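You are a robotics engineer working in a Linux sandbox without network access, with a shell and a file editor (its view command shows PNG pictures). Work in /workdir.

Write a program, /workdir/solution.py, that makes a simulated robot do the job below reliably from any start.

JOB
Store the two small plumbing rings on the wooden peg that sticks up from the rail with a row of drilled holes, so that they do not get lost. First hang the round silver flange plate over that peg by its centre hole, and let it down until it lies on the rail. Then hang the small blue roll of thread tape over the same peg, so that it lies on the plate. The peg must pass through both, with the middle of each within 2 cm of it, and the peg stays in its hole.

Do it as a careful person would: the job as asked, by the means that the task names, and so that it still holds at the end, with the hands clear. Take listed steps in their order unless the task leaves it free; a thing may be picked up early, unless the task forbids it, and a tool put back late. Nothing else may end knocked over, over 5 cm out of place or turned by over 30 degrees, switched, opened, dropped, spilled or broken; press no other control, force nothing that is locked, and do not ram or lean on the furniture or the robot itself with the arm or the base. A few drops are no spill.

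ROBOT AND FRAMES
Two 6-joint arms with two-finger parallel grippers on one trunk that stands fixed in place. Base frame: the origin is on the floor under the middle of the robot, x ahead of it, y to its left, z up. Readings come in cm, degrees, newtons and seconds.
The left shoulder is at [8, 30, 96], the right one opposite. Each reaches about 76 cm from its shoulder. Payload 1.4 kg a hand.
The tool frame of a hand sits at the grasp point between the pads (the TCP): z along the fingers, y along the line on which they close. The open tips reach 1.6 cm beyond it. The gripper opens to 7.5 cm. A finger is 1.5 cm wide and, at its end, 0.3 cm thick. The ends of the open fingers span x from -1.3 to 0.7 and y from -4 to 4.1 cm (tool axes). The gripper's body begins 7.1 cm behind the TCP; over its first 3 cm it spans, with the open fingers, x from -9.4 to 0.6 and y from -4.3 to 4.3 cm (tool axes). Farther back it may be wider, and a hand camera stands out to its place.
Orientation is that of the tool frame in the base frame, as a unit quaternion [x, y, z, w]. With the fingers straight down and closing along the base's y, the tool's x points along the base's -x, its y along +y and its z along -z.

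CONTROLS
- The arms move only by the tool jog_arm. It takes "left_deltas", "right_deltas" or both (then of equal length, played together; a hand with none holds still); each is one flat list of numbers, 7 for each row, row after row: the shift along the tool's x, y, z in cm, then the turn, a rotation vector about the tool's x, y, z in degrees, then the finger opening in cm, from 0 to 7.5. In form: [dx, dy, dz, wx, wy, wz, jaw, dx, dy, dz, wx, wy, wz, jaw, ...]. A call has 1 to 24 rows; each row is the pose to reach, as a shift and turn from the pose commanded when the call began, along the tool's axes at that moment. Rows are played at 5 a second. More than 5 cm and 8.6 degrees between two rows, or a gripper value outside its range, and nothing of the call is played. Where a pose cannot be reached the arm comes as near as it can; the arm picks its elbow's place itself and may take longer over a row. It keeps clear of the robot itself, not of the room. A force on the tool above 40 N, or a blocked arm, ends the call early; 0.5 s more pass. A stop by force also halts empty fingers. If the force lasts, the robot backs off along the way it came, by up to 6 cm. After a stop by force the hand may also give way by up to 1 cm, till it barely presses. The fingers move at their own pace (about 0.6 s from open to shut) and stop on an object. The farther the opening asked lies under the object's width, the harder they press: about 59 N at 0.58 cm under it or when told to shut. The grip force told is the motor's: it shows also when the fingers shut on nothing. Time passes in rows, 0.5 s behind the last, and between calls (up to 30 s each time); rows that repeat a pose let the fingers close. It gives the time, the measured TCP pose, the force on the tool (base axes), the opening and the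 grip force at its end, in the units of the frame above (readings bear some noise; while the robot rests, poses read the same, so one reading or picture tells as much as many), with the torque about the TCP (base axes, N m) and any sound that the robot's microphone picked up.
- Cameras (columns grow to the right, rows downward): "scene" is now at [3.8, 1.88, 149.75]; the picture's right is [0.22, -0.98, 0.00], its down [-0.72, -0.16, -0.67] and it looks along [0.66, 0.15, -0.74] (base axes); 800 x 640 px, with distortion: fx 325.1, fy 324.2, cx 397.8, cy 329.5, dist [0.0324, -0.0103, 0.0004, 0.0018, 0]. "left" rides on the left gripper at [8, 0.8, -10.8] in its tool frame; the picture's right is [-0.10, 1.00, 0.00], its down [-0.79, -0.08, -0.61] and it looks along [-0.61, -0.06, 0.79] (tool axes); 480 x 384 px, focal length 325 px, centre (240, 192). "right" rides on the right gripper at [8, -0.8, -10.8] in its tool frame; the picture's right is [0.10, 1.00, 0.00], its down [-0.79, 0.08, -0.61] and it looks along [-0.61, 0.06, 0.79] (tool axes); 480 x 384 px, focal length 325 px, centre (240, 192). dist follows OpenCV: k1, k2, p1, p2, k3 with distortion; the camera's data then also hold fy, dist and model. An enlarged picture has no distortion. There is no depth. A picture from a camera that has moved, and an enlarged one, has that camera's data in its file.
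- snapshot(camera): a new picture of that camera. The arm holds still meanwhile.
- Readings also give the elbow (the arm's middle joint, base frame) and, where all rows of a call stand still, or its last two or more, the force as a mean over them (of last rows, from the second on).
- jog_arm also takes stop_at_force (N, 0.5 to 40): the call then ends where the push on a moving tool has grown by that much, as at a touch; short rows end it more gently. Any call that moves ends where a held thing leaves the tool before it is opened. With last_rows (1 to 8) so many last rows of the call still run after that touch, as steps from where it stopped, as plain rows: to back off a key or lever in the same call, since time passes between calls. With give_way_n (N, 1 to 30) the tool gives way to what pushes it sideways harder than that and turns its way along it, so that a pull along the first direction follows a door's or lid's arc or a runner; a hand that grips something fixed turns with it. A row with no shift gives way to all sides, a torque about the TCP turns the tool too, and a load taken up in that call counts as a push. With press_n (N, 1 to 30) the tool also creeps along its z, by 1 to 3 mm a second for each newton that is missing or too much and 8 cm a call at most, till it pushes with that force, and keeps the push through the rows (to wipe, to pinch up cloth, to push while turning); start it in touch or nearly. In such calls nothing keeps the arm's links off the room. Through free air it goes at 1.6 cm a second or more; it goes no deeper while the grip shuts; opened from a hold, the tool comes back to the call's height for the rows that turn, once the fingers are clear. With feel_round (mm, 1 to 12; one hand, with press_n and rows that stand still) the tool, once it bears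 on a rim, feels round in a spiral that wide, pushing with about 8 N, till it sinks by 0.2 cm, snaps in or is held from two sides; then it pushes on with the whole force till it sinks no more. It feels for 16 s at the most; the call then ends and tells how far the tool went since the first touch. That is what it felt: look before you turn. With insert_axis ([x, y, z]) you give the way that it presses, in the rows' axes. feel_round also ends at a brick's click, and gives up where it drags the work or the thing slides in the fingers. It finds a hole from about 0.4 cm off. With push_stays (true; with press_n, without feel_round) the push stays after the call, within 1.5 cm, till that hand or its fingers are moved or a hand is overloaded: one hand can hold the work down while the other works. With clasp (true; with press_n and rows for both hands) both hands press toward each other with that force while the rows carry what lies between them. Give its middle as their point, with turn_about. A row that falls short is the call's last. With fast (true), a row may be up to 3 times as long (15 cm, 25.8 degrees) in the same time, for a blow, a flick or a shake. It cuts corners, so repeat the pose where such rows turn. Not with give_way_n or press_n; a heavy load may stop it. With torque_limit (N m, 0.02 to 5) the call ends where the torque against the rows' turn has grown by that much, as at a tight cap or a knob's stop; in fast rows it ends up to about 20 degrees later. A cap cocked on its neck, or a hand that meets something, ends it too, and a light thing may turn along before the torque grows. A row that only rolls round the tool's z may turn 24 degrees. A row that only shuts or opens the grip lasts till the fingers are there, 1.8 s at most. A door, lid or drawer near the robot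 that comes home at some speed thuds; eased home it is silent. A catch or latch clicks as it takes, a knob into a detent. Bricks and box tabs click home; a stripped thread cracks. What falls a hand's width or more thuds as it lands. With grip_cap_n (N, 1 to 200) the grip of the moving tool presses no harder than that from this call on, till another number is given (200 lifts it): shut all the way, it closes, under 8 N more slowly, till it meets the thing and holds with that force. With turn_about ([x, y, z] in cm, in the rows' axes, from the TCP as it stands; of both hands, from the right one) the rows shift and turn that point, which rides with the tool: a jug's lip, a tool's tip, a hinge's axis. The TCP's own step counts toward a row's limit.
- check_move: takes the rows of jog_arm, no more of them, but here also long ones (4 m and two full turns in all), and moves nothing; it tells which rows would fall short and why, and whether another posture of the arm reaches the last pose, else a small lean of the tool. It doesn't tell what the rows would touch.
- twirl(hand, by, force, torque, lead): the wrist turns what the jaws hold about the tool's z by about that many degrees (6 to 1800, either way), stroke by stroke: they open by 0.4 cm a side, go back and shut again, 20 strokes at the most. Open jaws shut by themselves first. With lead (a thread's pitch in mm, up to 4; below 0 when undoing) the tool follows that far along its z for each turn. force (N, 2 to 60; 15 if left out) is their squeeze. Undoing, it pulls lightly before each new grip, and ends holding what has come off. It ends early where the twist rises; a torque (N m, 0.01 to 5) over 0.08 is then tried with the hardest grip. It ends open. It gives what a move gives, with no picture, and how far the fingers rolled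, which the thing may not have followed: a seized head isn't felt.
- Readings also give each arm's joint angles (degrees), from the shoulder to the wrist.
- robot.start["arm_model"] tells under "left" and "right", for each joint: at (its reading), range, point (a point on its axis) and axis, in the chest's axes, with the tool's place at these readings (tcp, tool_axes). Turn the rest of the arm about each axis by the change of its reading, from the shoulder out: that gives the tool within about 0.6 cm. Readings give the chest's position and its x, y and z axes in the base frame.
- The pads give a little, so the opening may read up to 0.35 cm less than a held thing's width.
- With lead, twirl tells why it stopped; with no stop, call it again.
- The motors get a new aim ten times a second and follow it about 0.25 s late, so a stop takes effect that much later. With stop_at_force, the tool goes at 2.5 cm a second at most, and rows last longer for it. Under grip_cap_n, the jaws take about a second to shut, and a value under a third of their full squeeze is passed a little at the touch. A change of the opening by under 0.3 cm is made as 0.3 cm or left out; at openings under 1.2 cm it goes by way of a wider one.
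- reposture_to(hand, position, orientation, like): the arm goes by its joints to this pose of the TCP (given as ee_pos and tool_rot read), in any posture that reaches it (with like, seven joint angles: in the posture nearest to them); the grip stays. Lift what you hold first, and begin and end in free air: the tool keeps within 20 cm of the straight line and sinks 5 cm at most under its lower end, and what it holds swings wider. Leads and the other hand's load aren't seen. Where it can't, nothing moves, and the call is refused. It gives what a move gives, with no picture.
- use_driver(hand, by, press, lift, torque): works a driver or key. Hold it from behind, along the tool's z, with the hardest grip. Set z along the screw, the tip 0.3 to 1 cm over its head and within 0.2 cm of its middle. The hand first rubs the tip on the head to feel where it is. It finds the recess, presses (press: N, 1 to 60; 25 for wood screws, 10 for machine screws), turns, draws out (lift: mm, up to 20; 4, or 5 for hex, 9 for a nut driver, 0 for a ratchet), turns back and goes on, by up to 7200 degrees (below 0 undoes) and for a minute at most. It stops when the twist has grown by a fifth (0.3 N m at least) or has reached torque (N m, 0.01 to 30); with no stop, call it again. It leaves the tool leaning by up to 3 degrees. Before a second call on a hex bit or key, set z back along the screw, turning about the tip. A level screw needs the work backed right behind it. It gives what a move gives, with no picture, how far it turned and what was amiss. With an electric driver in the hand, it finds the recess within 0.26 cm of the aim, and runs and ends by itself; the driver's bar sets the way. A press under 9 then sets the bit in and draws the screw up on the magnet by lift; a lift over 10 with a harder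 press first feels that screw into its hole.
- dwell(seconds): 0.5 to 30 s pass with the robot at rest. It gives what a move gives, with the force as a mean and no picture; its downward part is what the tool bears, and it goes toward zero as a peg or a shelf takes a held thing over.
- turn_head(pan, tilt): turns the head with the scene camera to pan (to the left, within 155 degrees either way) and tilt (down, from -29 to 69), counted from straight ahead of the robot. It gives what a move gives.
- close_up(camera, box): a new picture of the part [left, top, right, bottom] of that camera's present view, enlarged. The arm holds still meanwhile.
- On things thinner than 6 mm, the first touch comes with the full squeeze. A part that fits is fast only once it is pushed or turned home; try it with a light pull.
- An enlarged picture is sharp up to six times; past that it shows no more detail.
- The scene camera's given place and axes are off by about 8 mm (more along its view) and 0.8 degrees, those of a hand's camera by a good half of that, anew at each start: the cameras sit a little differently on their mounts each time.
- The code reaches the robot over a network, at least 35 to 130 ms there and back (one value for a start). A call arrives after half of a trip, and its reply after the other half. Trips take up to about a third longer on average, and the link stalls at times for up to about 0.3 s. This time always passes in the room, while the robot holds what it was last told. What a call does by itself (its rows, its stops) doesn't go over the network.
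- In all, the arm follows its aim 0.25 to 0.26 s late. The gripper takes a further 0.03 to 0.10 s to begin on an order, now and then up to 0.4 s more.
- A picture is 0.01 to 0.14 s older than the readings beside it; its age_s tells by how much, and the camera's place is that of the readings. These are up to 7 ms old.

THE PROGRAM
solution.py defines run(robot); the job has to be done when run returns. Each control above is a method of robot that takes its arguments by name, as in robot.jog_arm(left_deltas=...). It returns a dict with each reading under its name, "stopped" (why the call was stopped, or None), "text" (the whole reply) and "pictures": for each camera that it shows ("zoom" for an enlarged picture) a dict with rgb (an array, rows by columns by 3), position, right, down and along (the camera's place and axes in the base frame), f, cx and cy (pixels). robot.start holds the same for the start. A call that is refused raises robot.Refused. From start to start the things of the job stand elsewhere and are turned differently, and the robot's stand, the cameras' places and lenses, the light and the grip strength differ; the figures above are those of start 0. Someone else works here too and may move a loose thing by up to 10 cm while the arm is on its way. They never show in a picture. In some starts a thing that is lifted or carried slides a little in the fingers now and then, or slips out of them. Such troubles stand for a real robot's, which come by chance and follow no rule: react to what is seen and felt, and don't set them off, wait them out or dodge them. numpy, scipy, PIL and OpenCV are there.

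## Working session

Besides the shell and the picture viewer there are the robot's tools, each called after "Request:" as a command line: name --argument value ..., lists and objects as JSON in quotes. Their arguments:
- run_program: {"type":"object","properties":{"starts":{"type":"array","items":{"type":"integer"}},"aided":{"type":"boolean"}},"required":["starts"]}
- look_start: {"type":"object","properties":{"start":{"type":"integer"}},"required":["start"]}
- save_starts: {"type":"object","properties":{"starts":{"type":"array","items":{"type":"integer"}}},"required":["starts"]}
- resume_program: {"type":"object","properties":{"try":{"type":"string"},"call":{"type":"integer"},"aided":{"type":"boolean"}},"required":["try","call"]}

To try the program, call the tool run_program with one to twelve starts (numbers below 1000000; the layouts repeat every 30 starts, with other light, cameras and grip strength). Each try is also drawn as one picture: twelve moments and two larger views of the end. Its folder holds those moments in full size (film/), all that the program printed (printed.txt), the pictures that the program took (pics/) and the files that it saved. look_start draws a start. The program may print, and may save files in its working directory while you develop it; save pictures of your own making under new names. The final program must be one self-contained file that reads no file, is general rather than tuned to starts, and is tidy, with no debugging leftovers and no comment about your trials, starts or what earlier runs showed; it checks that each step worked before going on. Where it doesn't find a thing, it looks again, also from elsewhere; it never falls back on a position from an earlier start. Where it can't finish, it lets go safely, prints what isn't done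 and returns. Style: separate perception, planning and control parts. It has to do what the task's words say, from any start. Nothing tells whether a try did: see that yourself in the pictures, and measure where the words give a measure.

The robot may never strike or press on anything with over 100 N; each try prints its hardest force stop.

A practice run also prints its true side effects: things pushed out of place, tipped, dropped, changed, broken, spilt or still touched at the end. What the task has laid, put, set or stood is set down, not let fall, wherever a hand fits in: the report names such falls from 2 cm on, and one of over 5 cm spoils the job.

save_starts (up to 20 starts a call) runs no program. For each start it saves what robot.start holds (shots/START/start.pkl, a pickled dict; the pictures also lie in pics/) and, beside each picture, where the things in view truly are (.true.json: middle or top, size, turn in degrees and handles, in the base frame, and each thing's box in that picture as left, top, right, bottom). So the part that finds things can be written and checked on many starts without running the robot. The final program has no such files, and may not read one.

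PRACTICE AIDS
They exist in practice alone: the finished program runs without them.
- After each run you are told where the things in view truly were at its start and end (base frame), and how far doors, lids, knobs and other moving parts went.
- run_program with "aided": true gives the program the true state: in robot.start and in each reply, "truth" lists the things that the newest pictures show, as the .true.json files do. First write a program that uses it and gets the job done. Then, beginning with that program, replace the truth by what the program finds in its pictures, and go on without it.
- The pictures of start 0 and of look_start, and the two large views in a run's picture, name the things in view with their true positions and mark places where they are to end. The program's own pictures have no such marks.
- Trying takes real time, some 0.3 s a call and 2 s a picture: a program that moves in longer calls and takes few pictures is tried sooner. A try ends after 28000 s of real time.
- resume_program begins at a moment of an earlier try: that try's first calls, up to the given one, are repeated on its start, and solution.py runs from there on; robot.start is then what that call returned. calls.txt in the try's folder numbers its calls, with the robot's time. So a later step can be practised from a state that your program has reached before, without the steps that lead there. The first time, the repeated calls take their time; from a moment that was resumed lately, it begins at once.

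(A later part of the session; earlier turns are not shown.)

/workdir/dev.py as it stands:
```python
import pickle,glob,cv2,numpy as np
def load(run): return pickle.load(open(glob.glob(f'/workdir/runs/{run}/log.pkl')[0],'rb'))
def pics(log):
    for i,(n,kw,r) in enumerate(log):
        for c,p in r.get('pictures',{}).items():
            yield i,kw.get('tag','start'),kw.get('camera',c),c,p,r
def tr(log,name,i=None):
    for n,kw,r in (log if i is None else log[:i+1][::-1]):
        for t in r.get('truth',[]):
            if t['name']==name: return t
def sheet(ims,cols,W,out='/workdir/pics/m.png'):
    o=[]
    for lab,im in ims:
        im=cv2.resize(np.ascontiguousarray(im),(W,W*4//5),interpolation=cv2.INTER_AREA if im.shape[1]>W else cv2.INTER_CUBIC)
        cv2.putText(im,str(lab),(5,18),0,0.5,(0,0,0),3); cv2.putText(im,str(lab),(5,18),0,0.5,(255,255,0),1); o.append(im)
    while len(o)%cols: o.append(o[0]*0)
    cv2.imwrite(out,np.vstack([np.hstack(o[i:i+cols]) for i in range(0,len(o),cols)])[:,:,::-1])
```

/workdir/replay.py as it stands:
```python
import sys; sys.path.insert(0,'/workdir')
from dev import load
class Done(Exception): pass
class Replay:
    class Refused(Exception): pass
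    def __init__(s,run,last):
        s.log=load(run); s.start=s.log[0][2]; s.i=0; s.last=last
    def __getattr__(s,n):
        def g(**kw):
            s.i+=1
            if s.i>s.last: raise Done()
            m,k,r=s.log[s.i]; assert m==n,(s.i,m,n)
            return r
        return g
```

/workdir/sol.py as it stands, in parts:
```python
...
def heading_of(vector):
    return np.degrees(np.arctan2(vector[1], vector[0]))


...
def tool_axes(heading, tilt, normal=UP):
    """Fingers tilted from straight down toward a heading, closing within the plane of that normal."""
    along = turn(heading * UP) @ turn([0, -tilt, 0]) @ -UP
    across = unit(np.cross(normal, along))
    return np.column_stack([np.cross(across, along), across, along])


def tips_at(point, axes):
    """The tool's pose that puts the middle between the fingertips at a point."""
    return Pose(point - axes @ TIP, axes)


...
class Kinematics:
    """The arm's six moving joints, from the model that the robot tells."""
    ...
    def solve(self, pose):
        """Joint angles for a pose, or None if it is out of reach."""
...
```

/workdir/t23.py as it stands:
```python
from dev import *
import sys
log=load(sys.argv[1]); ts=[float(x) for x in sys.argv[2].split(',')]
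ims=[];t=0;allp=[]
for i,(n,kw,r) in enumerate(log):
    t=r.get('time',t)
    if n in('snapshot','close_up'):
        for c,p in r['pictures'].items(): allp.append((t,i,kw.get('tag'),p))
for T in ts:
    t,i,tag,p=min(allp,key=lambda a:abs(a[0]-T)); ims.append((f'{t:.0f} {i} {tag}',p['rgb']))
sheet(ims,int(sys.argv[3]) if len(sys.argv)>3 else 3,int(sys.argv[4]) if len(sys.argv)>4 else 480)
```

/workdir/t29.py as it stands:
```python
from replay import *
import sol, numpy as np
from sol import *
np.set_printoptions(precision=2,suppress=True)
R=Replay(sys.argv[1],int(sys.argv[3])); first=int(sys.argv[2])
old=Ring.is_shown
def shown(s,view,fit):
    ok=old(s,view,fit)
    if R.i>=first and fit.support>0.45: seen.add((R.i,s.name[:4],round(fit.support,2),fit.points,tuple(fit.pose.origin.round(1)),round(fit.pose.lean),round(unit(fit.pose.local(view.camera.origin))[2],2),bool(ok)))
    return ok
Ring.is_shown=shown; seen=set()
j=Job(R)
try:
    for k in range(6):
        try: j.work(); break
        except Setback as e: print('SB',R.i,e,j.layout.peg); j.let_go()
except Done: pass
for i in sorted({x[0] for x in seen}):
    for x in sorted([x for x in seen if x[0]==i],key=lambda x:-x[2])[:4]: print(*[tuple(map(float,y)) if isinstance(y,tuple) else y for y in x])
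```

View /workdir/pics/m.png

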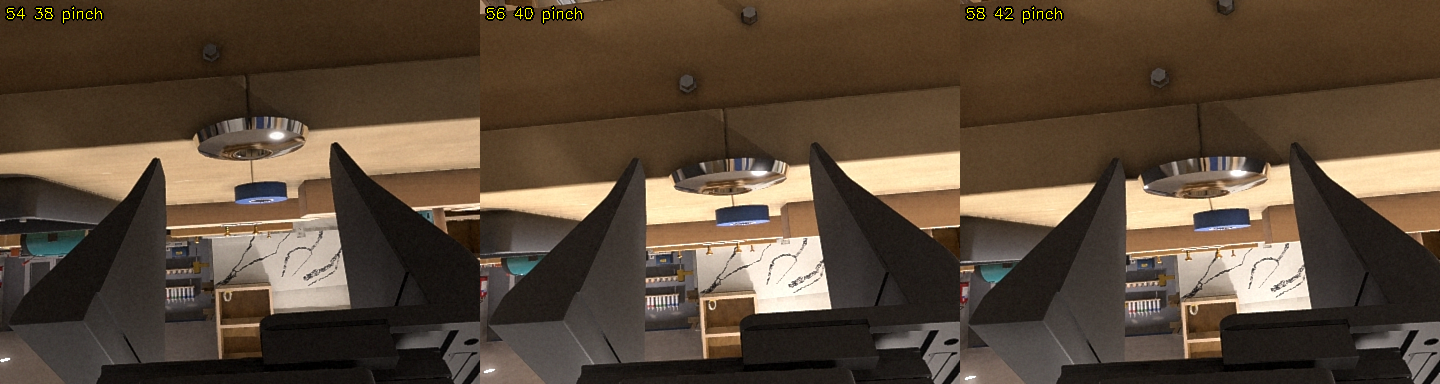

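```bash
cd /workdir; for d in runs/01[5-9]* runs/02* runs/03*; do [ -f $d/dbg.txt ] && grep -h -B1 "^pinched\|not between\|not stay" $d/dbg.txt | grep -v "^--" | cut -c1-150 | sed "s|^|${d#runs/} |"; done | tail -60; grep -l "left the tool" runs/*/calls.txt runs/*/printed.txt 2>/dev/null | head; python - <<'E'
import glob,pickle
from dev import *
for f in sorted(glob.glob('runs/0[0-3]*/log.pkl')):
    try: log=pickle.load(open(f,'rb'))
    except Exception as e: continue
    for i,x in enumerate(log):
        r=x[2]
        if isinstance(r,dict) and r.get('stopped') and 'left the tool' in r['stopped']: print(f,i,x[1].get('tag'),r['time'],r['stopped'][:30])
E
```

```text
023_start34 seize flan 7 6 [ 0.05 -0.06  0.2 ] FAIL l t145 tr[37. -0.] op7.49 0.1N el64
023_start34 SETBACK the flange plate does not stay in the fingers l t145 tr[37. -0.] op7.49 0.1N el64 [53.9, 0.0, 90.5] [54.1, 7.8, 90.7]
023_start48 seize flan 7 5 [ 0.1  -0.01  0.53] FAIL r t341 tr[37.  0.] op7.47 0.2N el68
023_start48 SETBACK the flange plate does not stay in the fingers r t341 tr[37.  0.] op7.47 0.2N el68 [57.5, -14.8, 90.5] [62.7, -1.9, 90.7]
023_start48 seize flan 7 6 [-0.07 -0.12  0.24] FAIL r t511 tr[37. -0.] op7.5 0.0N el65
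023_start48 SETBACK the flange plate does not stay in the fingers r t511 tr[37. -0.] op7.5 0.0N el65 [56.8, -14.9, 90.5] [62.0, -2.7, 90.7]
023_start48 seize flan 7 6 [ 0.08 -0.06  0.48] FAIL r t649 tr[41.  0.] op7.5 0.0N el64
023_start48 SETBACK the flange plate does not stay in the fingers r t649 tr[41.  0.] op7.5 0.0N el64 [56.8, -15.1, 90.5] [62.0, -2.7, 90.7]
023_start48 seize flan 7 6 [-0.09  0.05  0.25] FAIL r t783 tr[37. -0.] op7.45 0.1N el74
023_start48 SETBACK the flange plate does not stay in the fingers r t783 tr[37. -0.] op7.45 0.1N el74 [56.6, -15.0, 90.5] [62.0, -2.7, 90.7]
023_start48 seize flan 7 5 [ 0.09 -0.03  0.59] FAIL r t914 tr[39.  0.] op7.47 0.1N el76
023_start48 SETBACK the flange plate does not stay in the fingers r t914 tr[39.  0.] op7.47 0.1N el76 [56.3, -15.1, 90.5] [62.0, -2.7, 90.7]
023_start48 seize flan 7 6 [0.07 0.01 0.5 ] FAIL r t1050 tr[38.  0.] op7.5 0.1N el76
023_start48 SETBACK the flange plate does not stay in the fingers r t1050 tr[38.  0.] op7.5 0.1N el76 [55.8, -15.0, 90.5] [62.0, -2.7, 90.7]
023_start48 seize flan 7 6 [-0.12  0.04  0.38] FAIL r t1180 tr[37.  0.] op7.45 0.0N el79
023_start48 SETBACK the flange plate does not stay in the fingers r t1180 tr[37.  0.] op7.45 0.0N el79 [55.3, -14.9, 90.5] [62.0, -2.7, 90.7]
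028_start0   pinch [-1.55  0.16 -1.62] [-5.6, 0.6, -1.5]
028_start0 pinched [-1.47  0.02 -1.66] l t81 tr[42.  1.] op5.93 16.8N el84 [52.6, 5.3, 94.3]1 [64.5, 5.8, 90.7]
028_start0   pinch [-1.47  0.24 -1.41] [-4.1, 2.2, -0.2]
028_start0 pinched [-1.37 -0.05 -1.47] l t174 tr[43.  0.] op6.01 16.9N el89 [52.6, 7.8, 94.2]1 [64.5, 5.8, 90.7]
028_start0   pinch [-1.27  0.37 -1.5 ] [-3.8, 1.5, 2.7]
028_start0 pinched [-1.28  0.01 -1.55] l t293 tr[42.  1.] op5.98 17.7N el89 [52.3, 7.9, 94.2]1 [64.5, 5.8, 90.7]
029_start45   pinch [-1.65 -0.06 -1.01] [-8.4, 5.1, 0.9]
029_start45 pinched [-1.48  0.01 -1.14] l t112 tr[42.  1.] op5.92 18.8N el42 [57.7, -1.6, 94.5]1 [56.1, 10.2, 90.7]
030_start31   pinch [-1.26  0.25 -0.81] [-7.6, 3.7, 0.4]
030_start31 pinched [-1.26 -0.01 -0.85] l t92 tr[41.  1.] op6.02 17.8N el61 [57.4, 5.3, 94.2] [57.2, 12.4, 90.7]
030_start34   pinch [-1.43  0.13 -1.07] [-6.2, 3.5, 0.7]
030_start34 pinched [-1.44  0.06 -1.14] l t68 tr[42.  1.] op5.92 16.4N el74 [52.6, 1.6, 94.2]1 [50.7, 11.8, 90.7]
031_start31   pinch [-1.43  0.05 -0.8 ] [-7.4, 3.2, 0.3]
031_start31 pinched [-1.29 -0.02 -0.84] l t177 tr[42.  0.] op5.95 17.0N el65 [57.5, 5.7, 94.2]1 [57.2, 12.4, 90.7]
031_start48   pinch [-1.06 -0.18 -0.96] [-7.5, 4.1, 0.1]
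031_start48 pinched [-1.01 -0.07 -1.11] l t103 tr[43. -0.] op5.98 18.9N el53 [57.3, -0.3, 94.4]2 [58.7, 5.6, 90.7]
034_start60   pinch [-1.3   0.14 -0.75] [-5.8, 3.2, -1.2]
034_start60 SETBACK the flange plate is not between the fingers l t64 tr[42.  1.] op4.64 0.1N el96 [24.6, 6.6, 4.3]31 [64.5, 5.8, 90.7]
034_start61   pinch [-1.67 -0.03 -1.2 ] [-7.5, 2.2, 0.3]
034_start61 pinched [-1.51  0.01 -1.3 ] l t105 tr[42.  1.] op5.9 16.9N el68 [57.8, 6.7, 94.2]2 [57.2, 12.4, 90.7]
034_start69   pinch [-1.46  0.08 -1.2 ] [-6.8, 3.8, 0.8]
034_start69 pinched [-1.4   0.02 -1.31] l t76 tr[42.  1.] op5.95 19.4N el70 [52.6, -0.4, 94.4]1 [51.2, 5.9, 90.7]
034_start75   pinch [-1.75 -0.1  -0.75] [-9.3, 6.3, 0.8]
034_start75 SETBACK the flange plate does not stay between the fingers l t105 tr[40.  1.] op4.66 0.0N el67 [55.4, -1.3, 90.5] [56.1, 10.2, 90.7]
034_start75   pinch [-1.15  0.1  -0.73] [-4.0, 1.7, 1.5]
034_start75 pinched [-1.17 -0.06 -0.74] l t175 tr[43. -0.] op5.96 19.8N el47 [57.3, -1.1, 94.5]1 [56.1, 10.2, 90.7]
034_start75 SETBACK the flange plate is not between the fingers l t177 tr[49. -1.] op4.51 0.1N el72 [57.6, 2.9, 90.5] [56.1, 10.2, 90.7]
034_start75   pinch [-1.29 -0.01 -1.1 ] [-6.6, 3.4, 0.3]
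034_start75 pinched [-1.29 -0.02 -1.17] l t247 tr[43.  0.] op5.92 18.2N el58 [57.7, 2.3, 94.4]1 [56.1, 10.2, 90.7]
runs/015_start32/log.pkl 30 5 0.2 0 47.7 stopped in row 3 (left hand): 
runs/015_start32/log.pkl 49 10 0.2 0 70.5 stopped in row 4 (left hand): 
runs/015_start32/log.pkl 67 3 0.2 0 93.3 stopped in row 7 (left hand): 
runs/015_start32/log.pkl 82 20 0.2 0 112.7 stopped in row 1 (left hand): 
runs/015_start32/log.pkl 103 5 1 0 142.2 stopped in row 7 (left hand): 
runs/016_start32/log.pkl 38 5 0 0 56.5 stopped in row 3 (left hand): 
runs/016_start32/log.pkl 53 5 0 -0.3 76.5 stopped in row 5 (left hand): 
runs/016_start32/log.pkl 79 5 0 -0.6 116.7 stopped in row 4 (left hand): 
runs/016_start32/log.pkl 104 5 0.3 -0.3 152.1 stopped in row 3 (left hand): 
runs/016_start32/log.pkl 121 7 0 -0.3 175.1 stopped in row 5 (left hand): 
runs/016_start32/log.pkl 143 7 0 -0.6 206.3 stopped in row 3 (left hand): 
runs/016_start32/log.pkl 167 5 0 -1 242.4 stopped in row 3 (left hand): 
runs/016_start32/log.pkl 187 7 0.3 -0.6 271.3 stopped in row 2 (left hand): 
runs/016_start32/log.pkl 202 5 0 0.3 290.2 stopped in row 4 (left hand): 
runs/016_start32/log.pkl 225 12 0 -0.4 322.4 stopped in row 2 (left hand): 
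runs/018_start35/log.pkl 26 40 5 0.3 -0.5 35.5 stopped in row 2 (left hand): 
runs/018_start35/log.pkl 43 33 5 0.3 -0.5 59.4 stopped in row 2 (left hand): 
runs/018_start35/log.pkl 113 52 5 0.3 -0.5 230.1 stopped in row 9 (left hand): 
runs/018_start35/log.pkl 135 56 5 0.3 -0.5 256.8 stopped in row 10 (left hand):
runs/018_start35/log.pkl 153 46 5 0.3 -0.5 280.5 stopped in row 10 (left hand):
runs/019_start35/log.pkl 28  44.9 stopped in row 7 (left hand): 
runs/019_start35/log.pkl 56  93.0 stopped in row 16 (left hand):
runs/019_start35/log.pkl 84  139.9 stopped in row 18 (left hand):
runs/019_start35/log.pkl 101  163.1 stopped in row 5 (left hand): 
runs/020_start35/log.pkl 79  137.5 stopped in row 6 (left hand): 
runs/020_start35/log.pkl 123  209.5 stopped in row 6 (left hand): 
runs/020_start35/log.pkl 140  240.9 stopped in row 24 (left hand):
runs/020_start35/log.pkl 157  269.6 stopped in row 12 (left hand):
runs/020_start35/log.pkl 172  290.3 stopped in row 6 (left hand): 
runs/020_start35/log.pkl 187  312.5 stopped in row 9 (left hand): 
runs/020_start35/log.pkl 211  357.9 stopped in row 4 (left hand): 
runs/020_start35/log.pkl 228  385.0 stopped in row 5 (left hand): 
runs/020_start35/log.pkl 243  408.1 stopped in row 16 (left hand):
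runs/020_start37/log.pkl 110  195.9 stopped in row 4 (left hand): 
runs/020_start37/log.pkl 136  246.9 stopped in row 5 (left hand): 
runs/020_start37/log.pkl 153  275.7 stopped in row 1 (left hand): 
runs/020_start37/log.pkl 192  348.7 stopped in row 14 (left hand):
runs/020_start37/log.pkl 210  386.0 stopped in row 15 (left hand):
runs/020_start37/log.pkl 237  439.7 stopped in row 14 (left hand):
runs/020_start41/log.pkl 76  138.4 stopped in row 1 (left hand): 
runs/020_start42/log.pkl 80  144.4 stopped in row 8 (left hand): 
runs/020_start42/log.pkl 99  178.9 stopped in row 13 (left hand):
runs/020_start42/log.pkl 142  256.1 stopped in row 6 (left hand): 
runs/020_start42/log.pkl 163  287.8 stopped in row 5 (left hand): 
runs/020_start43/log.pkl 80  140.5 stopped in row 11 (left hand):
runs/020_start43/log.pkl 97  170.5 stopped in row 18 (left hand):
runs/020_start43/log.pkl 141  250.9 stopped in row 17 (left hand):
runs/020_start43/log.pkl 163  294.6 stopped in row 9 (left hand): 
runs/021_start42/log.pkl 38 5 1.5 1.0 57.4 stopped in row 2 (left hand): 
runs/022_start41/log.pkl 27 5 1.5 1.0 39.8 stopped in row 2 (left hand): 
runs/022_start41/log.pkl 45 5 3 1.7 69.5 stopped in row 10 (left hand):
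runs/022_start41/log.pkl 66 12 3 1.7 101.4 stopped in row 2 (left hand): 
runs/022_start41/log.pkl 86 25 3 1.7 129.0 stopped in row 4 (left hand): 
runs/022_start41/log.pkl 107 7 3 2.5 160.2 stopped in row 3 (left hand): 
runs/022_start41/log.pkl 127 12 1.5 1 190.4 stopped in row 2 (left hand): 
runs/022_start41/log.pkl 143 200 3 1.7 214.6 stopped in row 3 (left hand): 
runs/022_start41/log.pkl 168 7 3 1.2 249.2 stopped in row 2 (left hand): 
runs/023_start34/log.pkl 44 straddle 60.3 stopped in row 5 (left hand): 
runs/023_start34/log.pkl 60 straddle 81.7 stopped in row 7 (left hand): 
runs/023_start34/log.pkl 76 straddle 102.0 stopped in row 7 (left hand): 
runs/023_start34/log.pkl 92 straddle 122.6 stopped in row 7 (left hand): 
runs/023_start34/log.pkl 110 straddle 144.0 stopped in row 6 (left hand): 
runs/023_start48/log.pkl 162 straddle 250.3 stopped in row 6 (right hand):
runs/023_start48/log.pkl 178 straddle 272.0 stopped in row 5 (right hand):
runs/023_start48/log.pkl 198 straddle 296.4 stopped in row 6 (right hand):
runs/023_start48/log.pkl 214 straddle 317.6 stopped in row 7 (right hand):
runs/023_start48/log.pkl 230 straddle 339.4 stopped in row 6 (right hand):
runs/023_start48/log.pkl 280 straddle 415.1 stopped in row 6 (right hand):
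runs/023_start48/log.pkl 300 straddle 439.7 stopped in row 7 (right hand):
runs/023_start48/log.pkl 316 straddle 461.6 stopped in row 7 (right hand):
runs/023_start48/log.pkl 332 straddle 483.6 stopped in row 7 (right hand):
runs/023_start48/log.pkl 378 straddle 551.9 stopped in row 7 (right hand):
runs/023_start48/log.pkl 398 straddle 577.0 stopped in row 7 (right hand):
runs/023_start48/log.pkl 416 straddle 600.6 stopped in row 8 (right hand):
runs/023_start48/log.pkl 432 straddle 621.6 stopped in row 7 (right hand):
runs/023_start48/log.pkl 449 straddle 643.7 stopped in row 3 (right hand):
runs/023_start48/log.pkl 476 straddle 688.6 stopped in row 9 (right hand):
runs/023_start48/log.pkl 494 straddle 712.5 stopped in row 6 (right hand):
runs/023_start48/log.pkl 509 straddle 733.0 stopped in row 3 (right hand):
runs/023_start48/log.pkl 526 straddle 758.9 stopped in row 7 (right hand):
runs/023_start48/log.pkl 544 straddle 781.5 stopped in row 6 (right hand):
runs/023_start48/log.pkl 570 straddle 822.9 stopped in row 4 (right hand):
runs/023_start48/log.pkl 588 straddle 845.2 stopped in row 5 (right hand):
runs/023_start48/log.pkl 606 straddle 867.9 stopped in row 6 (right hand):
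runs/023_start48/log.pkl 624 straddle 890.7 stopped in row 5 (right hand):
runs/023_start48/log.pkl 640 straddle 912.1 stopped in row 6 (right hand):
runs/023_start48/log.pkl 668 straddle 953.7 stopped in row 7 (right hand):
runs/023_start48/log.pkl 684 straddle 976.2 stopped in row 8 (right hand):
runs/023_start48/log.pkl 706 straddle 1003.7 stopped in row 7 (right hand):
runs/023_start48/log.pkl 722 straddle 1025.4 stopped in row 7 (right hand):
runs/023_start48/log.pkl 740 straddle 1048.8 stopped in row 6 (right hand):
runs/023_start48/log.pkl 766 straddle 1090.0 stopped in row 7 (right hand):
runs/023_start48/log.pkl 782 straddle 1110.8 stopped in row 5 (right hand):
runs/023_start48/log.pkl 798 straddle 1131.8 stopped in row 6 (right hand):
runs/023_start48/log.pkl 814 straddle 1154.8 stopped in row 8 (right hand):
runs/023_start48/log.pkl 832 straddle 1178.6 stopped in row 7 (right hand):
runs/024_start34/log.pkl 25 straddle 31.9 stopped in row 3 (left hand): 
runs/024_start34/log.pkl 46 straddle 66.2 stopped in row 5 (left hand): 
runs/024_start34/log.pkl 62 straddle 86.0 stopped in row 6 (left hand): 
runs/024_start34/log.pkl 140 straddle 206.9 stopped in row 5 (left hand): 
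runs/024_start34/log.pkl 156 straddle 225.8 stopped in row 4 (left hand): 
runs/024_start34/log.pkl 177 straddle 252.3 stopped in row 7 (left hand): 
runs/024_start34/log.pkl 195 straddle 273.2 stopped in row 3 (left hand): 
runs/024_start34/log.pkl 262 straddle 361.1 stopped in row 2 (left hand): 
runs/024_start34/log.pkl 281 straddle 386.4 stopped in row 4 (left hand): 
runs/024_start34/log.pkl 298 straddle 405.0 stopped in row 3 (left hand): 
runs/024_start34/log.pkl 317 straddle 431.7 stopped in row 3 (left hand): 
runs/024_start34/log.pkl 337 straddle 459.8 stopped in row 5 (left hand): 
runs/024_start34/log.pkl 391 straddle 532.7 stopped in row 3 (left hand): 
runs/024_start34/log.pkl 429 straddle 588.8 stopped in row 4 (left hand): 
runs/024_start34/log.pkl 447 straddle 619.1 stopped in row 16 (left hand):
runs/024_start34/log.pkl 501 straddle 693.3 stopped in row 1 (left hand): 
runs/024_start34/log.pkl 554 straddle 781.3 stopped in row 8 (left hand): 
runs/024_start34/log.pkl 570 straddle 801.9 stopped in row 6 (left hand): 
runs/024_start34/log.pkl 593 straddle 833.1 stopped in row 5 (left hand): 
runs/024_start34/log.pkl 609 straddle 856.3 stopped in row 4 (left hand): 
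runs/024_start34/log.pkl 629 straddle 894.7 stopped in row 7 (left hand): 
runs/024_start34/log.pkl 666 straddle 953.1 stopped in row 3 (left hand): 
runs/024_start34/log.pkl 703 straddle 1007.0 stopped in row 13 (left hand):
runs/024_start34/log.pkl 736 straddle 1050.8 stopped in row 3 (left hand): 
runs/024_start34/log.pkl 764 straddle 1094.0 stopped in row 3 (left hand): 
runs/024_start34/log.pkl 781 straddle 1117.9 stopped in row 3 (left hand): 
runs/024_start34/log.pkl 801 straddle 1142.2 stopped in row 4 (left hand): 
runs/024_start34/log.pkl 837 straddle 1196.8 stopped in row 6 (left hand): 
runs/024_start34/log.pkl 854 straddle 1219.9 stopped in row 4 (left hand): 
runs/024_start34/log.pkl 870 straddle 1240.6 stopped in row 5 (left hand): 
runs/024_start34/log.pkl 889 straddle 1265.3 stopped in row 5 (left hand): 
runs/024_start34/log.pkl 924 straddle 1314.2 stopped in row 6 (left hand): 
runs/024_start34/log.pkl 942 straddle 1338.0 stopped in row 2 (left hand): 
runs/024_start34/log.pkl 977 straddle 1387.2 stopped in row 6 (left hand): 
runs/024_start34/log.pkl 994 straddle 1411.2 stopped in row 5 (left hand): 
runs/024_start34/log.pkl 1010 straddle 1432.0 stopped in row 1 (left hand): 
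runs/024_start34/log.pkl 1026 straddle 1455.6 stopped in row 3 (left hand): 
runs/024_start34/log.pkl 1043 straddle 1479.9 stopped in row 4 (left hand): 
runs/024_start35/log.pkl 41 straddle 57.8 stopped in row 6 (left hand): 
runs/024_start35/log.pkl 57 straddle 77.4 stopped in row 3 (left hand): 
runs/024_start35/log.pkl 74 straddle 101.2 stopped in row 4 (left hand): 
runs/024_start35/log.pkl 90 straddle 120.8 stopped in row 4 (left hand): 
runs/024_start35/log.pkl 123 straddle 169.2 stopped in row 3 (left hand): 
runs/024_start35/log.pkl 143 straddle 196.8 stopped in row 5 (left hand): 
runs/024_start35/log.pkl 159 straddle 218.1 stopped in row 5 (left hand): 
runs/024_start35/log.pkl 176 straddle 241.8 stopped in row 7 (left hand): 
runs/024_start35/log.pkl 210 straddle 288.1 stopped in row 3 (left hand): 
runs/024_start35/log.pkl 211 straddle 289.6 stopped in row 1 (left hand): 
runs/024_start37/log.pkl 25 straddle 34.8 stopped in row 5 (left hand): 
runs/024_start37/log.pkl 47 straddle 70.3 stopped in row 10 (left hand):
runs/024_start37/log.pkl 63 straddle 92.8 stopped in row 3 (left hand): 
runs/024_start37/log.pkl 83 straddle 120.4 stopped in row 5 (left hand): 
runs/024_start37/log.pkl 101 straddle 144.6 stopped in row 6 (left hand): 
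runs/024_start37/log.pkl 120 straddle 173.5 stopped in row 5 (left hand): 
runs/024_start37/log.pkl 155 straddle 229.3 stopped in row 5 (left hand): 
runs/024_start37/log.pkl 189 straddle 279.3 stopped in row 3 (left hand): 
runs/024_start37/log.pkl 205 straddle 303.7 stopped in row 3 (left hand): 
runs/024_start37/log.pkl 223 straddle 329.8 stopped in row 7 (left hand): 
runs/024_start37/log.pkl 278 straddle 412.5 stopped in row 5 (left hand): 
runs/024_start37/log.pkl 360 straddle 542.4 stopped in row 3 (left hand): 
runs/024_start37/log.pkl 378 straddle 567.2 stopped in row 3 (left hand): 
runs/024_start37/log.pkl 395 straddle 590.7 stopped in row 5 (left hand): 
runs/024_start37/log.pkl 412 straddle 617.2 stopped in row 8 (left hand): 
runs/024_start37/log.pkl 448 straddle 672.3 stopped in row 7 (left hand): 
runs/024_start37/log.pkl 465 straddle 697.1 stopped in row 8 (left hand): 
runs/024_start37/log.pkl 483 straddle 721.9 stopped in row 3 (left hand): 
runs/024_start37/log.pkl 518 straddle 781.0 stopped in row 3 (left hand): 
runs/024_start37/log.pkl 537 straddle 816.7 stopped in row 10 (left hand):
runs/024_start37/log.pkl 554 straddle 841.5 stopped in row 5 (left hand): 
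runs/024_start37/log.pkl 569 straddle 864.1 stopped in row 7 (left hand): 
runs/024_start37/log.pkl 625 straddle 948.1 stopped in row 4 (left hand): 
runs/024_start37/log.pkl 642 straddle 973.7 stopped in row 9 (left hand): 
runs/024_start37/log.pkl 676 straddle 1024.2 stopped in row 3 (left hand): 
runs/024_start37/log.pkl 692 straddle 1045.2 stopped in row 3 (left hand): 
runs/024_start37/log.pkl 710 straddle 1074.9 stopped in row 6 (left hand): 
runs/024_start37/log.pkl 726 straddle 1098.3 stopped in row 3 (left hand): 
runs/024_start37/log.pkl 743 straddle 1126.2 stopped in row 1 (left hand): 
runs/024_start37/log.pkl 760 straddle 1154.1 stopped in row 3 (left hand): 
runs/024_start37/log.pkl 777 straddle 1182.6 stopped in row 3 (left hand): 
runs/024_start48/log.pkl 28 straddle 41.8 stopped in row 3 (right hand):
runs/024_start48/log.pkl 65 straddle 112.2 stopped in row 3 (right hand):
runs/024_start48/log.pkl 84 straddle 143.3 stopped in row 5 (right hand):
runs/024_start48/log.pkl 102 straddle 175.1 stopped in row 5 (left hand): 
runs/024_start48/log.pkl 145 straddle 239.9 stopped in row 3 (right hand):
runs/024_start48/log.pkl 231 straddle 388.0 stopped in row 9 (left hand): 
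runs/024_start48/log.pkl 247 straddle 409.8 stopped in row 4 (left hand): 
runs/024_start48/log.pkl 265 straddle 442.1 stopped in row 5 (right hand):
runs/024_start48/log.pkl 299 straddle 494.8 stopped in row 5 (left hand): 
runs/024_start48/log.pkl 314 straddle 514.6 stopped in row 2 (left hand): 
runs/024_start48/log.pkl 332 straddle 546.6 stopped in row 4 (right hand):
runs/024_start48/log.pkl 350 straddle 581.7 stopped in row 5 (left hand): 
runs/024_start48/log.pkl 373 straddle 613.5 stopped in row 5 (left hand): 
runs/024_start48/log.pkl 390 straddle 642.7 stopped in row 6 (right hand):
runs/024_start48/log.pkl 446 straddle 738.1 stopped in row 1 (right hand):
runs/024_start48/log.pkl 485 straddle 806.1 stopped in row 5 (left hand): 
runs/024_start48/log.pkl 524 straddle 877.1 stopped in row 5 (left hand): 
runs/024_start48/log.pkl 575 straddle 955.5 stopped in row 7 (right hand):
runs/024_start48/log.pkl 645 straddle 1073.2 stopped in row 3 (right hand):
runs/024_start48/log.pkl 664 straddle 1108.3 stopped in row 4 (left hand): 
runs/024_start48/log.pkl 688 straddle 1151.0 stopped in row 19 (right hand)
runs/024_start48/log.pkl 742 straddle 1248.0 stopped in row 5 (right hand):
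runs/024_start48/log.pkl 758 straddle 1268.8 stopped in row 3 (right hand):
runs/024_start48/log.pkl 813 straddle 1360.8 stopped in row 6 (right hand):
runs/024_start48/log.pkl 864 straddle 1447.3 stopped in row 3 (left hand): 
runs/024_start48/log.pkl 959 straddle 1611.9 stopped in row 16 (right hand)
runs/024_start48/log.pkl 975 straddle 1633.2 stopped in row 4 (right hand):
runs/024_start48/log.pkl 990 straddle 1661.6 stopped in row 4 (left hand): 
runs/024_start48/log.pkl 1024 straddle 1717.5 stopped in row 5 (right hand):
runs/024_start48/log.pkl 1077 straddle 1810.7 stopped in row 4 (left hand): 
runs/024_start48/log.pkl 1112 straddle 1873.3 stopped in row 5 (right hand):
runs/024_start48/log.pkl 1141 straddle 1924.9 stopped in row 6 (left hand): 
runs/024_start48/log.pkl 1160 straddle 1963.5 stopped in row 18 (right hand)
runs/025_start34/log.pkl 40 straddle 55.9 stopped in row 5 (left hand): 
runs/025_start34/log.pkl 66 straddle 99.6 stopped in row 8 (left hand): 
runs/025_start34/log.pkl 81 straddle 120.4 stopped in row 7 (left hand): 
runs/025_start34/log.pkl 219 straddle 314.7 stopped in row 3 (left hand): 
runs/025_start35/log.pkl 28 straddle 40.2 stopped in row 16 (left hand):
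runs/025_start35/log.pkl 42 straddle 62.0 stopped in row 11 (left hand):
runs/025_start35/log.pkl 53 straddle 77.0 stopped in row 6 (left hand): 
runs/025_start35/log.pkl 81 straddle 122.4 stopped in row 3 (left hand): 
runs/025_start35/log.pkl 91 straddle 134.9 stopped in row 1 (left hand): 
runs/025_start35/log.pkl 104 straddle 153.9 stopped in row 3 (left hand): 
runs/025_start35/log.pkl 118 straddle 174.6 stopped in row 13 (left hand):
runs/025_start35/log.pkl 129 straddle 190.7 stopped in row 8 (left hand): 
runs/025_start35/log.pkl 162 straddle 247.1 stopped in row 3 (left hand): 
runs/025_start35/log.pkl 173 straddle 263.9 stopped in row 10 (left hand):
runs/025_start35/log.pkl 193 straddle 291.8 stopped in row 8 (left hand): 
runs/025_start35/log.pkl 223 straddle 335.4 stopped in row 12 (left hand):
runs/025_start48/log.pkl 39 straddle 64.1 stopped in row 7 (right hand):
runs/025_start48/log.pkl 53 straddle 85.5 stopped in row 11 (right hand)
runs/025_start48/log.pkl 86 straddle 138.8 stopped in row 3 (right hand):
runs/025_start48/log.pkl 113 straddle 179.0 stopped in row 1 (right hand):
runs/025_start48/log.pkl 167 straddle 260.4 stopped in row 3 (right hand):
runs/025_start48/log.pkl 176 straddle 274.0 stopped in row 1 (right hand):
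runs/025_start48/log.pkl 194 straddle 301.0 stopped in row 3 (right hand):
runs/025_start48/log.pkl 212 straddle 328.3 stopped in row 3 (right hand):
runs/025_start48/log.pkl 221 straddle 342.1 stopped in row 3 (right hand):
runs/025_start48/log.pkl 248 straddle 382.3 stopped in row 3 (right hand):
runs/027_start35/log.pkl 168 inspect 283.0 stopped in row 1 (left hand): 
runs/034_start60/log.pkl 45 pinch 63.7 stopped in row 6 (left hand): 
runs/034_start75/log.pkl 66 pinch 104.8 stopped in row 1 (left hand): 
runs/034_start75/log.pkl 115 pinch 177.0 stopped in row 7 (left hand): 
```

```bash
cd /workdir; python - <<'E'
from dev import *
log=load('034_start60'); t=0
for i,(n,kw,r) in enumerate(log):
    t=r.get('time',t)
    if 58<i<112 and n not in('close_up',): 
        h='right' if 'right_deltas' in kw else 'left'
        print(i,round(t),n,kw.get('tag'),kw.get('camera',''),*( (h[0],len(kw[h+'_deltas'])//7,r.get(h+'_ee_pos',''),r[h+'_joint angles'],(r.get('stopped') or '')[:150]) if n=='jog_arm' else ()))
E
grep -h -A3 "  pinch \[-[23]" runs/03[014]*/dbg.txt | grep "  pinch" | awk '{print $0}' | python -c "
import sys,re
last=None
for l in sys.stdin:
    v=[float(x) for x in re.search(r'\[(.*?)\]',l).group(1).split()]
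    if last and last[0]<-2.3 and v[0]>-2: print(last[2],'->',v[2],end=' | ')
    last=v"
```

```text
63 97 jog_arm inspect  l 11 [58.4, 23.56, 99.4] [6.4, 23.5, 0.0, 83.9, 24.1, 89.0, 3.1] 
64 97 snapshot inspect left
65 97 snapshot inspect left
66 103 jog_arm inspect  l 12 [41.54, 16.39, 106.88] [20.3, 24.0, 0.0, 53.7, 86.4, 94.1, 22.0] 
67 103 snapshot inspect left
68 115 jog_arm inspect  l 12 [35.64, 11.81, 108.37] [30.8, 16.6, 0.0, 60.4, 88.0, 96.5, 32.2] 
69 115 snapshot inspect left
70 118 jog_arm inspect  l 14 [35.66, 11.85, 108.39] [30.7, 16.6, 0.0, 60.3, 88.0, 96.5, 32.2] 
71 121 jog_arm inspect  r 10 [42.77, -30.35, 100.31] [-0.4, 8.1, 0.0, 91.3, 56.2, 90.1, -0.3] 
72 121 snapshot inspect right
73 123 jog_arm down  r 3 [42.77, -30.35, 100.31] [-0.4, 8.1, 0.0, 91.3, 56.2, 90.1, -0.3] 
74 125 jog_arm survey  l 14 [35.67, 11.88, 108.39] [30.8, 16.6, 0.0, 60.3, 88.0, 96.7, 32.2] 
81 135 turn_head survey 
82 135 snapshot survey scene
86 143 turn_head survey 
87 143 snapshot survey scene
89 147 jog_arm inspect  l 16 [35.7, 11.77, 108.45] [30.8, 16.5, 0.0, 60.3, 87.8, 96.6, 32.2] 
90 147 snapshot inspect left
91 150 jog_arm inspect  l 3 [35.73, 11.8, 108.43] [30.7, 16.5, 0.0, 60.3, 87.7, 96.5, 32.2] 
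92 151 jog_arm survey  l 14 [35.72, 11.8, 108.44] [30.7, 16.5, 0.0, 60.3, 87.8, 96.5, 32.2] 
94 155 turn_head survey 
95 155 snapshot survey scene
100 163 turn_head survey 
101 163 snapshot survey scene
104 173 jog_arm inspect  l 15 [35.73, 11.81, 108.53] [30.7, 16.5, 0.0, 60.2, 87.8, 96.6, 32.2] 
105 173 snapshot inspect left
106 175 jog_arm inspect  l 3 [35.73, 11.81, 108.53] [30.7, 16.5, 0.0, 60.2, 87.8, 96.6, 32.2] 
107 176 jog_arm survey  l 14 [35.74, 11.88, 108.68] [30.6, 16.2, 0.0, 60.2, 87.7, 96.5, 32.1] 
109 181 turn_head survey 
110 181 snapshot survey scene
-0.44 -> -0.81 | -0.57 -> -1.07 | -0.52 -> -0.8 | -0.84 -> -0.58 | -0.37 -> -0.75 | -0.56 -> -0.54 | -0.45 -> -0.65 | -0.68 -> -0.75 | -0.83 -> -0.73 | -0.85 -> -0.85 | 
```

```bash
cd /workdir; python - <<'E'
from dev import *
log=load('034_start60')
print(log[0][2]['arm_model']['left']['range'])
np.set_printoptions(linewidth=200,suppress=True,precision=1)
for i in (68,70): print(np.array(log[i][1]['left_deltas']).reshape(-1,7)[[0,1,2,3,5,7,-1]])
pickle.dump([log[i][1]['left_deltas'] for i in (68,70)],open('rows.pkl','wb'))
E
cat > solution.py <<'E'
import pickle
def run(robot):
    for d in pickle.load(open('/workdir/rows.pkl','rb')):
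        r=robot.jog_arm(left_deltas=d); print(r['text'][:700].split('right_ee_pos')[0]); print(r['text'][-300:]); print(list(r))
E
```

```text
[[-148.0, 173.0], [-88.0, 118.0], [0.0, 0.0], [2.0, 175.0], [-88.0, 88.0], [2.0, 178.0], [-118.0, 118.0]]
[[  1.8   1.   -1.8   0.   -0.4   0.1   7.5]
 [  3.   -0.8  -2.1   0.   -0.3   0.1   7.5]
 [  4.4  -2.4  -2.4   0.   -0.3   0.1   7.5]
 [  5.7  -3.7  -2.7   0.   -0.2   0.1   7.5]
 [  0.5  -9.   -1.    0.   -0.1   0.1   7.5]
 [ -2.4 -14.5   0.    0.   -0.1   0.    7.5]
 [ -2.5 -17.4   1.4   0.    0.    0.    7.5]]
[[-0.4 -0.1 -1.4  0.   0.   0.   7.5]
 [ 1.2  4.1 -2.1 -0.  -1.4  0.1  7.5]
 [-2.6  5.1 -1.  -0.1 -2.8  0.1  7.5]
 [-3.7  7.6 -0.9 -0.1 -4.1  0.2  7.5]
 [-5.9 12.8 -0.5 -0.2 -6.9  0.3  7.5]
 [-8.1 17.9 -0.1 -0.2 -9.6  0.4  7.5]
 [-5.5 18.3  8.9 -0.2 -9.6  0.4  7.5]]
```

Request:
resume_program --try "034_start60" --call 67

```text
start 60: the program ran to its end; ended at 106 s after 2 calls; force stops 0; side effects: flange tipped; flange on the floor; picture: runs/035_start60/film.png
truly, at the start (base frame, cm): pipe flange middle [55.0, 5.0, 90.5], turned 0.0 degrees; fitter's bench top top [93.0, 5.0, 90.0], turned 90.0 degrees; thread tape middle [64.5, 5.8, 90.7], turned -92.0 degrees; sanding disc middle [55.5, 32.0, 90.1], turned 0.0 degrees; cabinet knob middle [57.3, -32.0, 91.7], turned 65.0 degrees; shelf pin middle [55.0, -20.0, 90.8], turned 178.0 degrees; hardware tray middle [61.0, -25.0, 91.5], turned 90.0 degrees; cabinet knob middle [61.8, -32.4, 91.7], turned 93.0 degrees; cup hinge middle [62.4, -25.4, 91.1], turned -171.0 degrees; wood glue bottle middle [58.0, 47.0, 98.4], turned 60.0 degrees; cabinet knob middle [65.8, -32.3, 91.7], turned 95.0 degrees; shelf pin middle [59.3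, -12.4, 90.8], turned -163.0 degrees; joining peg middle [65.0, 23.5, 93.7], turned 0.0 degrees; cup hinge middle [62.5, -17.3, 91.1], turned -177.0 degrees; dowelled rail middle [65.0, 21.0, 91.7], turned 90.0 degrees; shelf pin middle [63.3, -12.5, 90.8], turned -171.0 degrees
truly, at the end (base frame, cm): fitter's bench top top [93.0, 5.0, 90.0], turned 90.0 degrees; thread tape middle [64.5, 5.8, 90.7], turned -92.0 degrees; cabinet knob middle [57.3, -32.0, 91.7], turned 65.0 degrees; shelf pin middle [55.0, -20.0, 90.8], turned 178.0 degrees; hardware tray middle [61.0, -25.0, 91.5], turned 90.0 degrees; cabinet knob middle [61.8, -32.4, 91.7], turned 93.0 degrees; cabinet knob middle [61.4, -37.1, 91.7], turned 84.0 degrees; cup hinge middle [62.4, -25.4, 91.1], turned -171.0 degrees; cabinet knob middle [65.8, -32.3, 91.7], turned 95.0 degrees; shelf pin middle [59.3, -12.4, 90.8], turned -163.0 degrees; cup hinge middle [62.5, -17.3, 91.1], turned -177.0 degrees; cabinet knob middle [66.2, -36.8, 91.7], turned 110.0 degrees; shelf pin middle [63.3, -12.5, 90.8], turned -171.0 degrees; shelf pin middle [66.7, -12.4, 90.8], turned -165.0 degrees; sanding disc middle [55.5, 32.0, 90.1], turned 0.0 degrees; joining peg middle [65.0, 23.5, 93.7], turned 0.0 degrees
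time: 104.7
left_ee_pos: [35.66, 11.84, 108.32]
left_tool_rot: [-0.02, 0.99, -0.02, 0.141]
left_wrist_force: [-2.8, 2.6, -3.7]
left_ft_torque: [-0.05, -0.01, -0.04]
left_opening: 7.52
left_gripper_force: 0.1
left_joint angles: [30.8, 16.6, 0.0, 60.4, 87.9, 96.5, 32.2]
left_elbow: [14.2, 25.1, 121.29]
left hand out of reach, approached as far as the arm can: row 5 (row 5: joint 4 at its end (1 is at the shoulder); short by 2.9 cm and 0.0 degrees)

r_force: 0.1
right_joint angles: [-0.3, 26.7, 0.0, 93.3, 59.5, 90.6, -0.2]
right_elbow: [19.89, -30.09, 119.6]
left joints allow a turn about the tool's z of: [10.0, -80.0]
chest position: [-0.0, 0.0, 95.98]
chest axes: [[1.0, 0.0, 0.0], [0.0, 1.0, 0.0], [0.0, 0.0, 1.0]]
head pan, tilt: [29.7, 45.6]
['stopped', 'text', 'time', 'left_ee_pos', 'left_tool_rot', 'left_wrist_force', 'left_ft_torque', 'left_opening', 'left_gripper_force', 'left_joint angles', 'left_elbow', 'left hand out of reach, approached as far as the arm can', 'right_ee_pos', 'right_tool_rot', 'right_wrist_force', 'right_ft_torque', 'right_opening', 'right_gripper_force', 'right_joint angles', 'right_elbow', "left joints allow a turn about the tool's z of", 'chest position', 'chest axes', 'head pan, tilt', 'pictures']
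time: 105.5
left_ee_pos: [35.67, 11.85, 108.33]
left_tool_rot: [-0.02, 0.99, -0.021, 0.141]
left_wrist_force: [-1.9, 2.1, -2.4]
left_ft_torque: [0.02, 0.0, 0.0]
left_opening: 7.52
left_gripper_force: 0.0
left_joint angles: [30.7, 16.6, 0.0, 60.4, 87.9, 96.5, 32.1]
left_elbow: [14.2, 25.1, 121.29]
left hand out of reach, approached as far as the arm can: row 1 (row 1: joint 4 at its end (1 is at the shoulder); short by 1.4 cm and 0.0 degrees)

r_force: 0.1
right_joint angles: [-0.3, 26.7, 0.0, 93.3, 59.5, 90.6, -0.2]
right_elbow: [19.89, -30.09, 119.6]
left joints allow a turn about the tool's z of: [10.0, -80.0]
chest position: [-0.0, 0.0, 95.98]
chest axes: [[1.0, 0.0, 0.0], [0.0, 1.0, 0.0], [0.0, 0.0, 1.0]]
head pan, tilt: [29.7, 45.6]
['stopped', 'text', 'time', 'left_ee_pos', 'left_tool_rot', 'left_wrist_force', 'left_ft_torque', 'left_opening', 'left_gripper_force', 'left_joint angles', 'left_elbow', 'left hand out of reach, approached as far as the arm can', 'right_ee_pos', 'right_tool_rot', 'right_wrist_force', 'right_ft_torque', 'right_opening', 'right_gripper_force', 'right_joint angles', 'right_elbow', "left joints allow a turn about the tool's z of", 'chest position', 'chest axes', 'head pan, tilt', 'pictures']
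```

```bash
cd /workdir; python t29.py 034_start60 66 70 | cut -c1-120; python t23.py 034_start60 103,115 2 480; python - <<'E'
from dev import *
from sol import *
log=load('034_start60'); K=Kinematics(log[0][2],'left')
for x in (44,49):
  for y in (-10,0,15,30):
    print(x,y,[(t,z,(lambda a:None if a is None else int(a[3]))(K.solve(tips_at(np.array([x,y,z]),tool_axes(heading_of(np.array([x,y,0])-K.shoulder)*s,t))))) for t,z,s in ((15,105,0),(15,105,1),(22,101,0),(22,101,1),(25,101,1))])
E
```

```text
SB 45 the flange plate is not between the fingers [65.95 23.74 93.03]
67 flan 0.72 253 (64.0, -9.3, 90.1) 43 -0.01 False
67 flan 0.69 243 (78.2, -22.8, 92.4) 28 -0.02 False
67 flan 0.68 120 (67.6, 5.2, 88.6) 1 0.58 True
67 flan 0.68 117 (67.0, 5.4, 89.0) 0 0.57 True
69 flan 0.72 181 (68.2, 5.7, 88.3) 1 0.56 True
69 flan 0.71 180 (67.8, 5.7, 88.6) 0 0.55 True
69 flan 0.7 180 (67.8, 5.7, 88.6) 0 0.55 True
69 flan 0.7 180 (67.9, 5.7, 88.5) 0 0.55 True
44 -10 [(15, 105, None), (15, 105, None), (22, 101, None), (22, 101, None), (25, 101, None)]
44 0 [(15, 105, None), (15, 105, None), (22, 101, None), (22, 101, 85), (25, 101, 74)]
44 15 [(15, 105, None), (15, 105, None), (22, 101, 69), (22, 101, 67), (25, 101, 62)]
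44 30 [(15, 105, 87), (15, 105, 87), (22, 101, 65), (22, 101, 65), (25, 101, 61)]
49 -10 [(15, 105, None), (15, 105, None), (22, 101, None), (22, 101, None), (25, 101, None)]
49 0 [(15, 105, None), (15, 105, None), (22, 101, None), (22, 101, None), (25, 101, None)]
49 15 [(15, 105, None), (15, 105, None), (22, 101, 76), (22, 101, 74), (25, 101, 68)]
49 30 [(15, 105, None), (15, 105, None), (22, 101, 70), (22, 101, 70), (25, 101, 64)]
```

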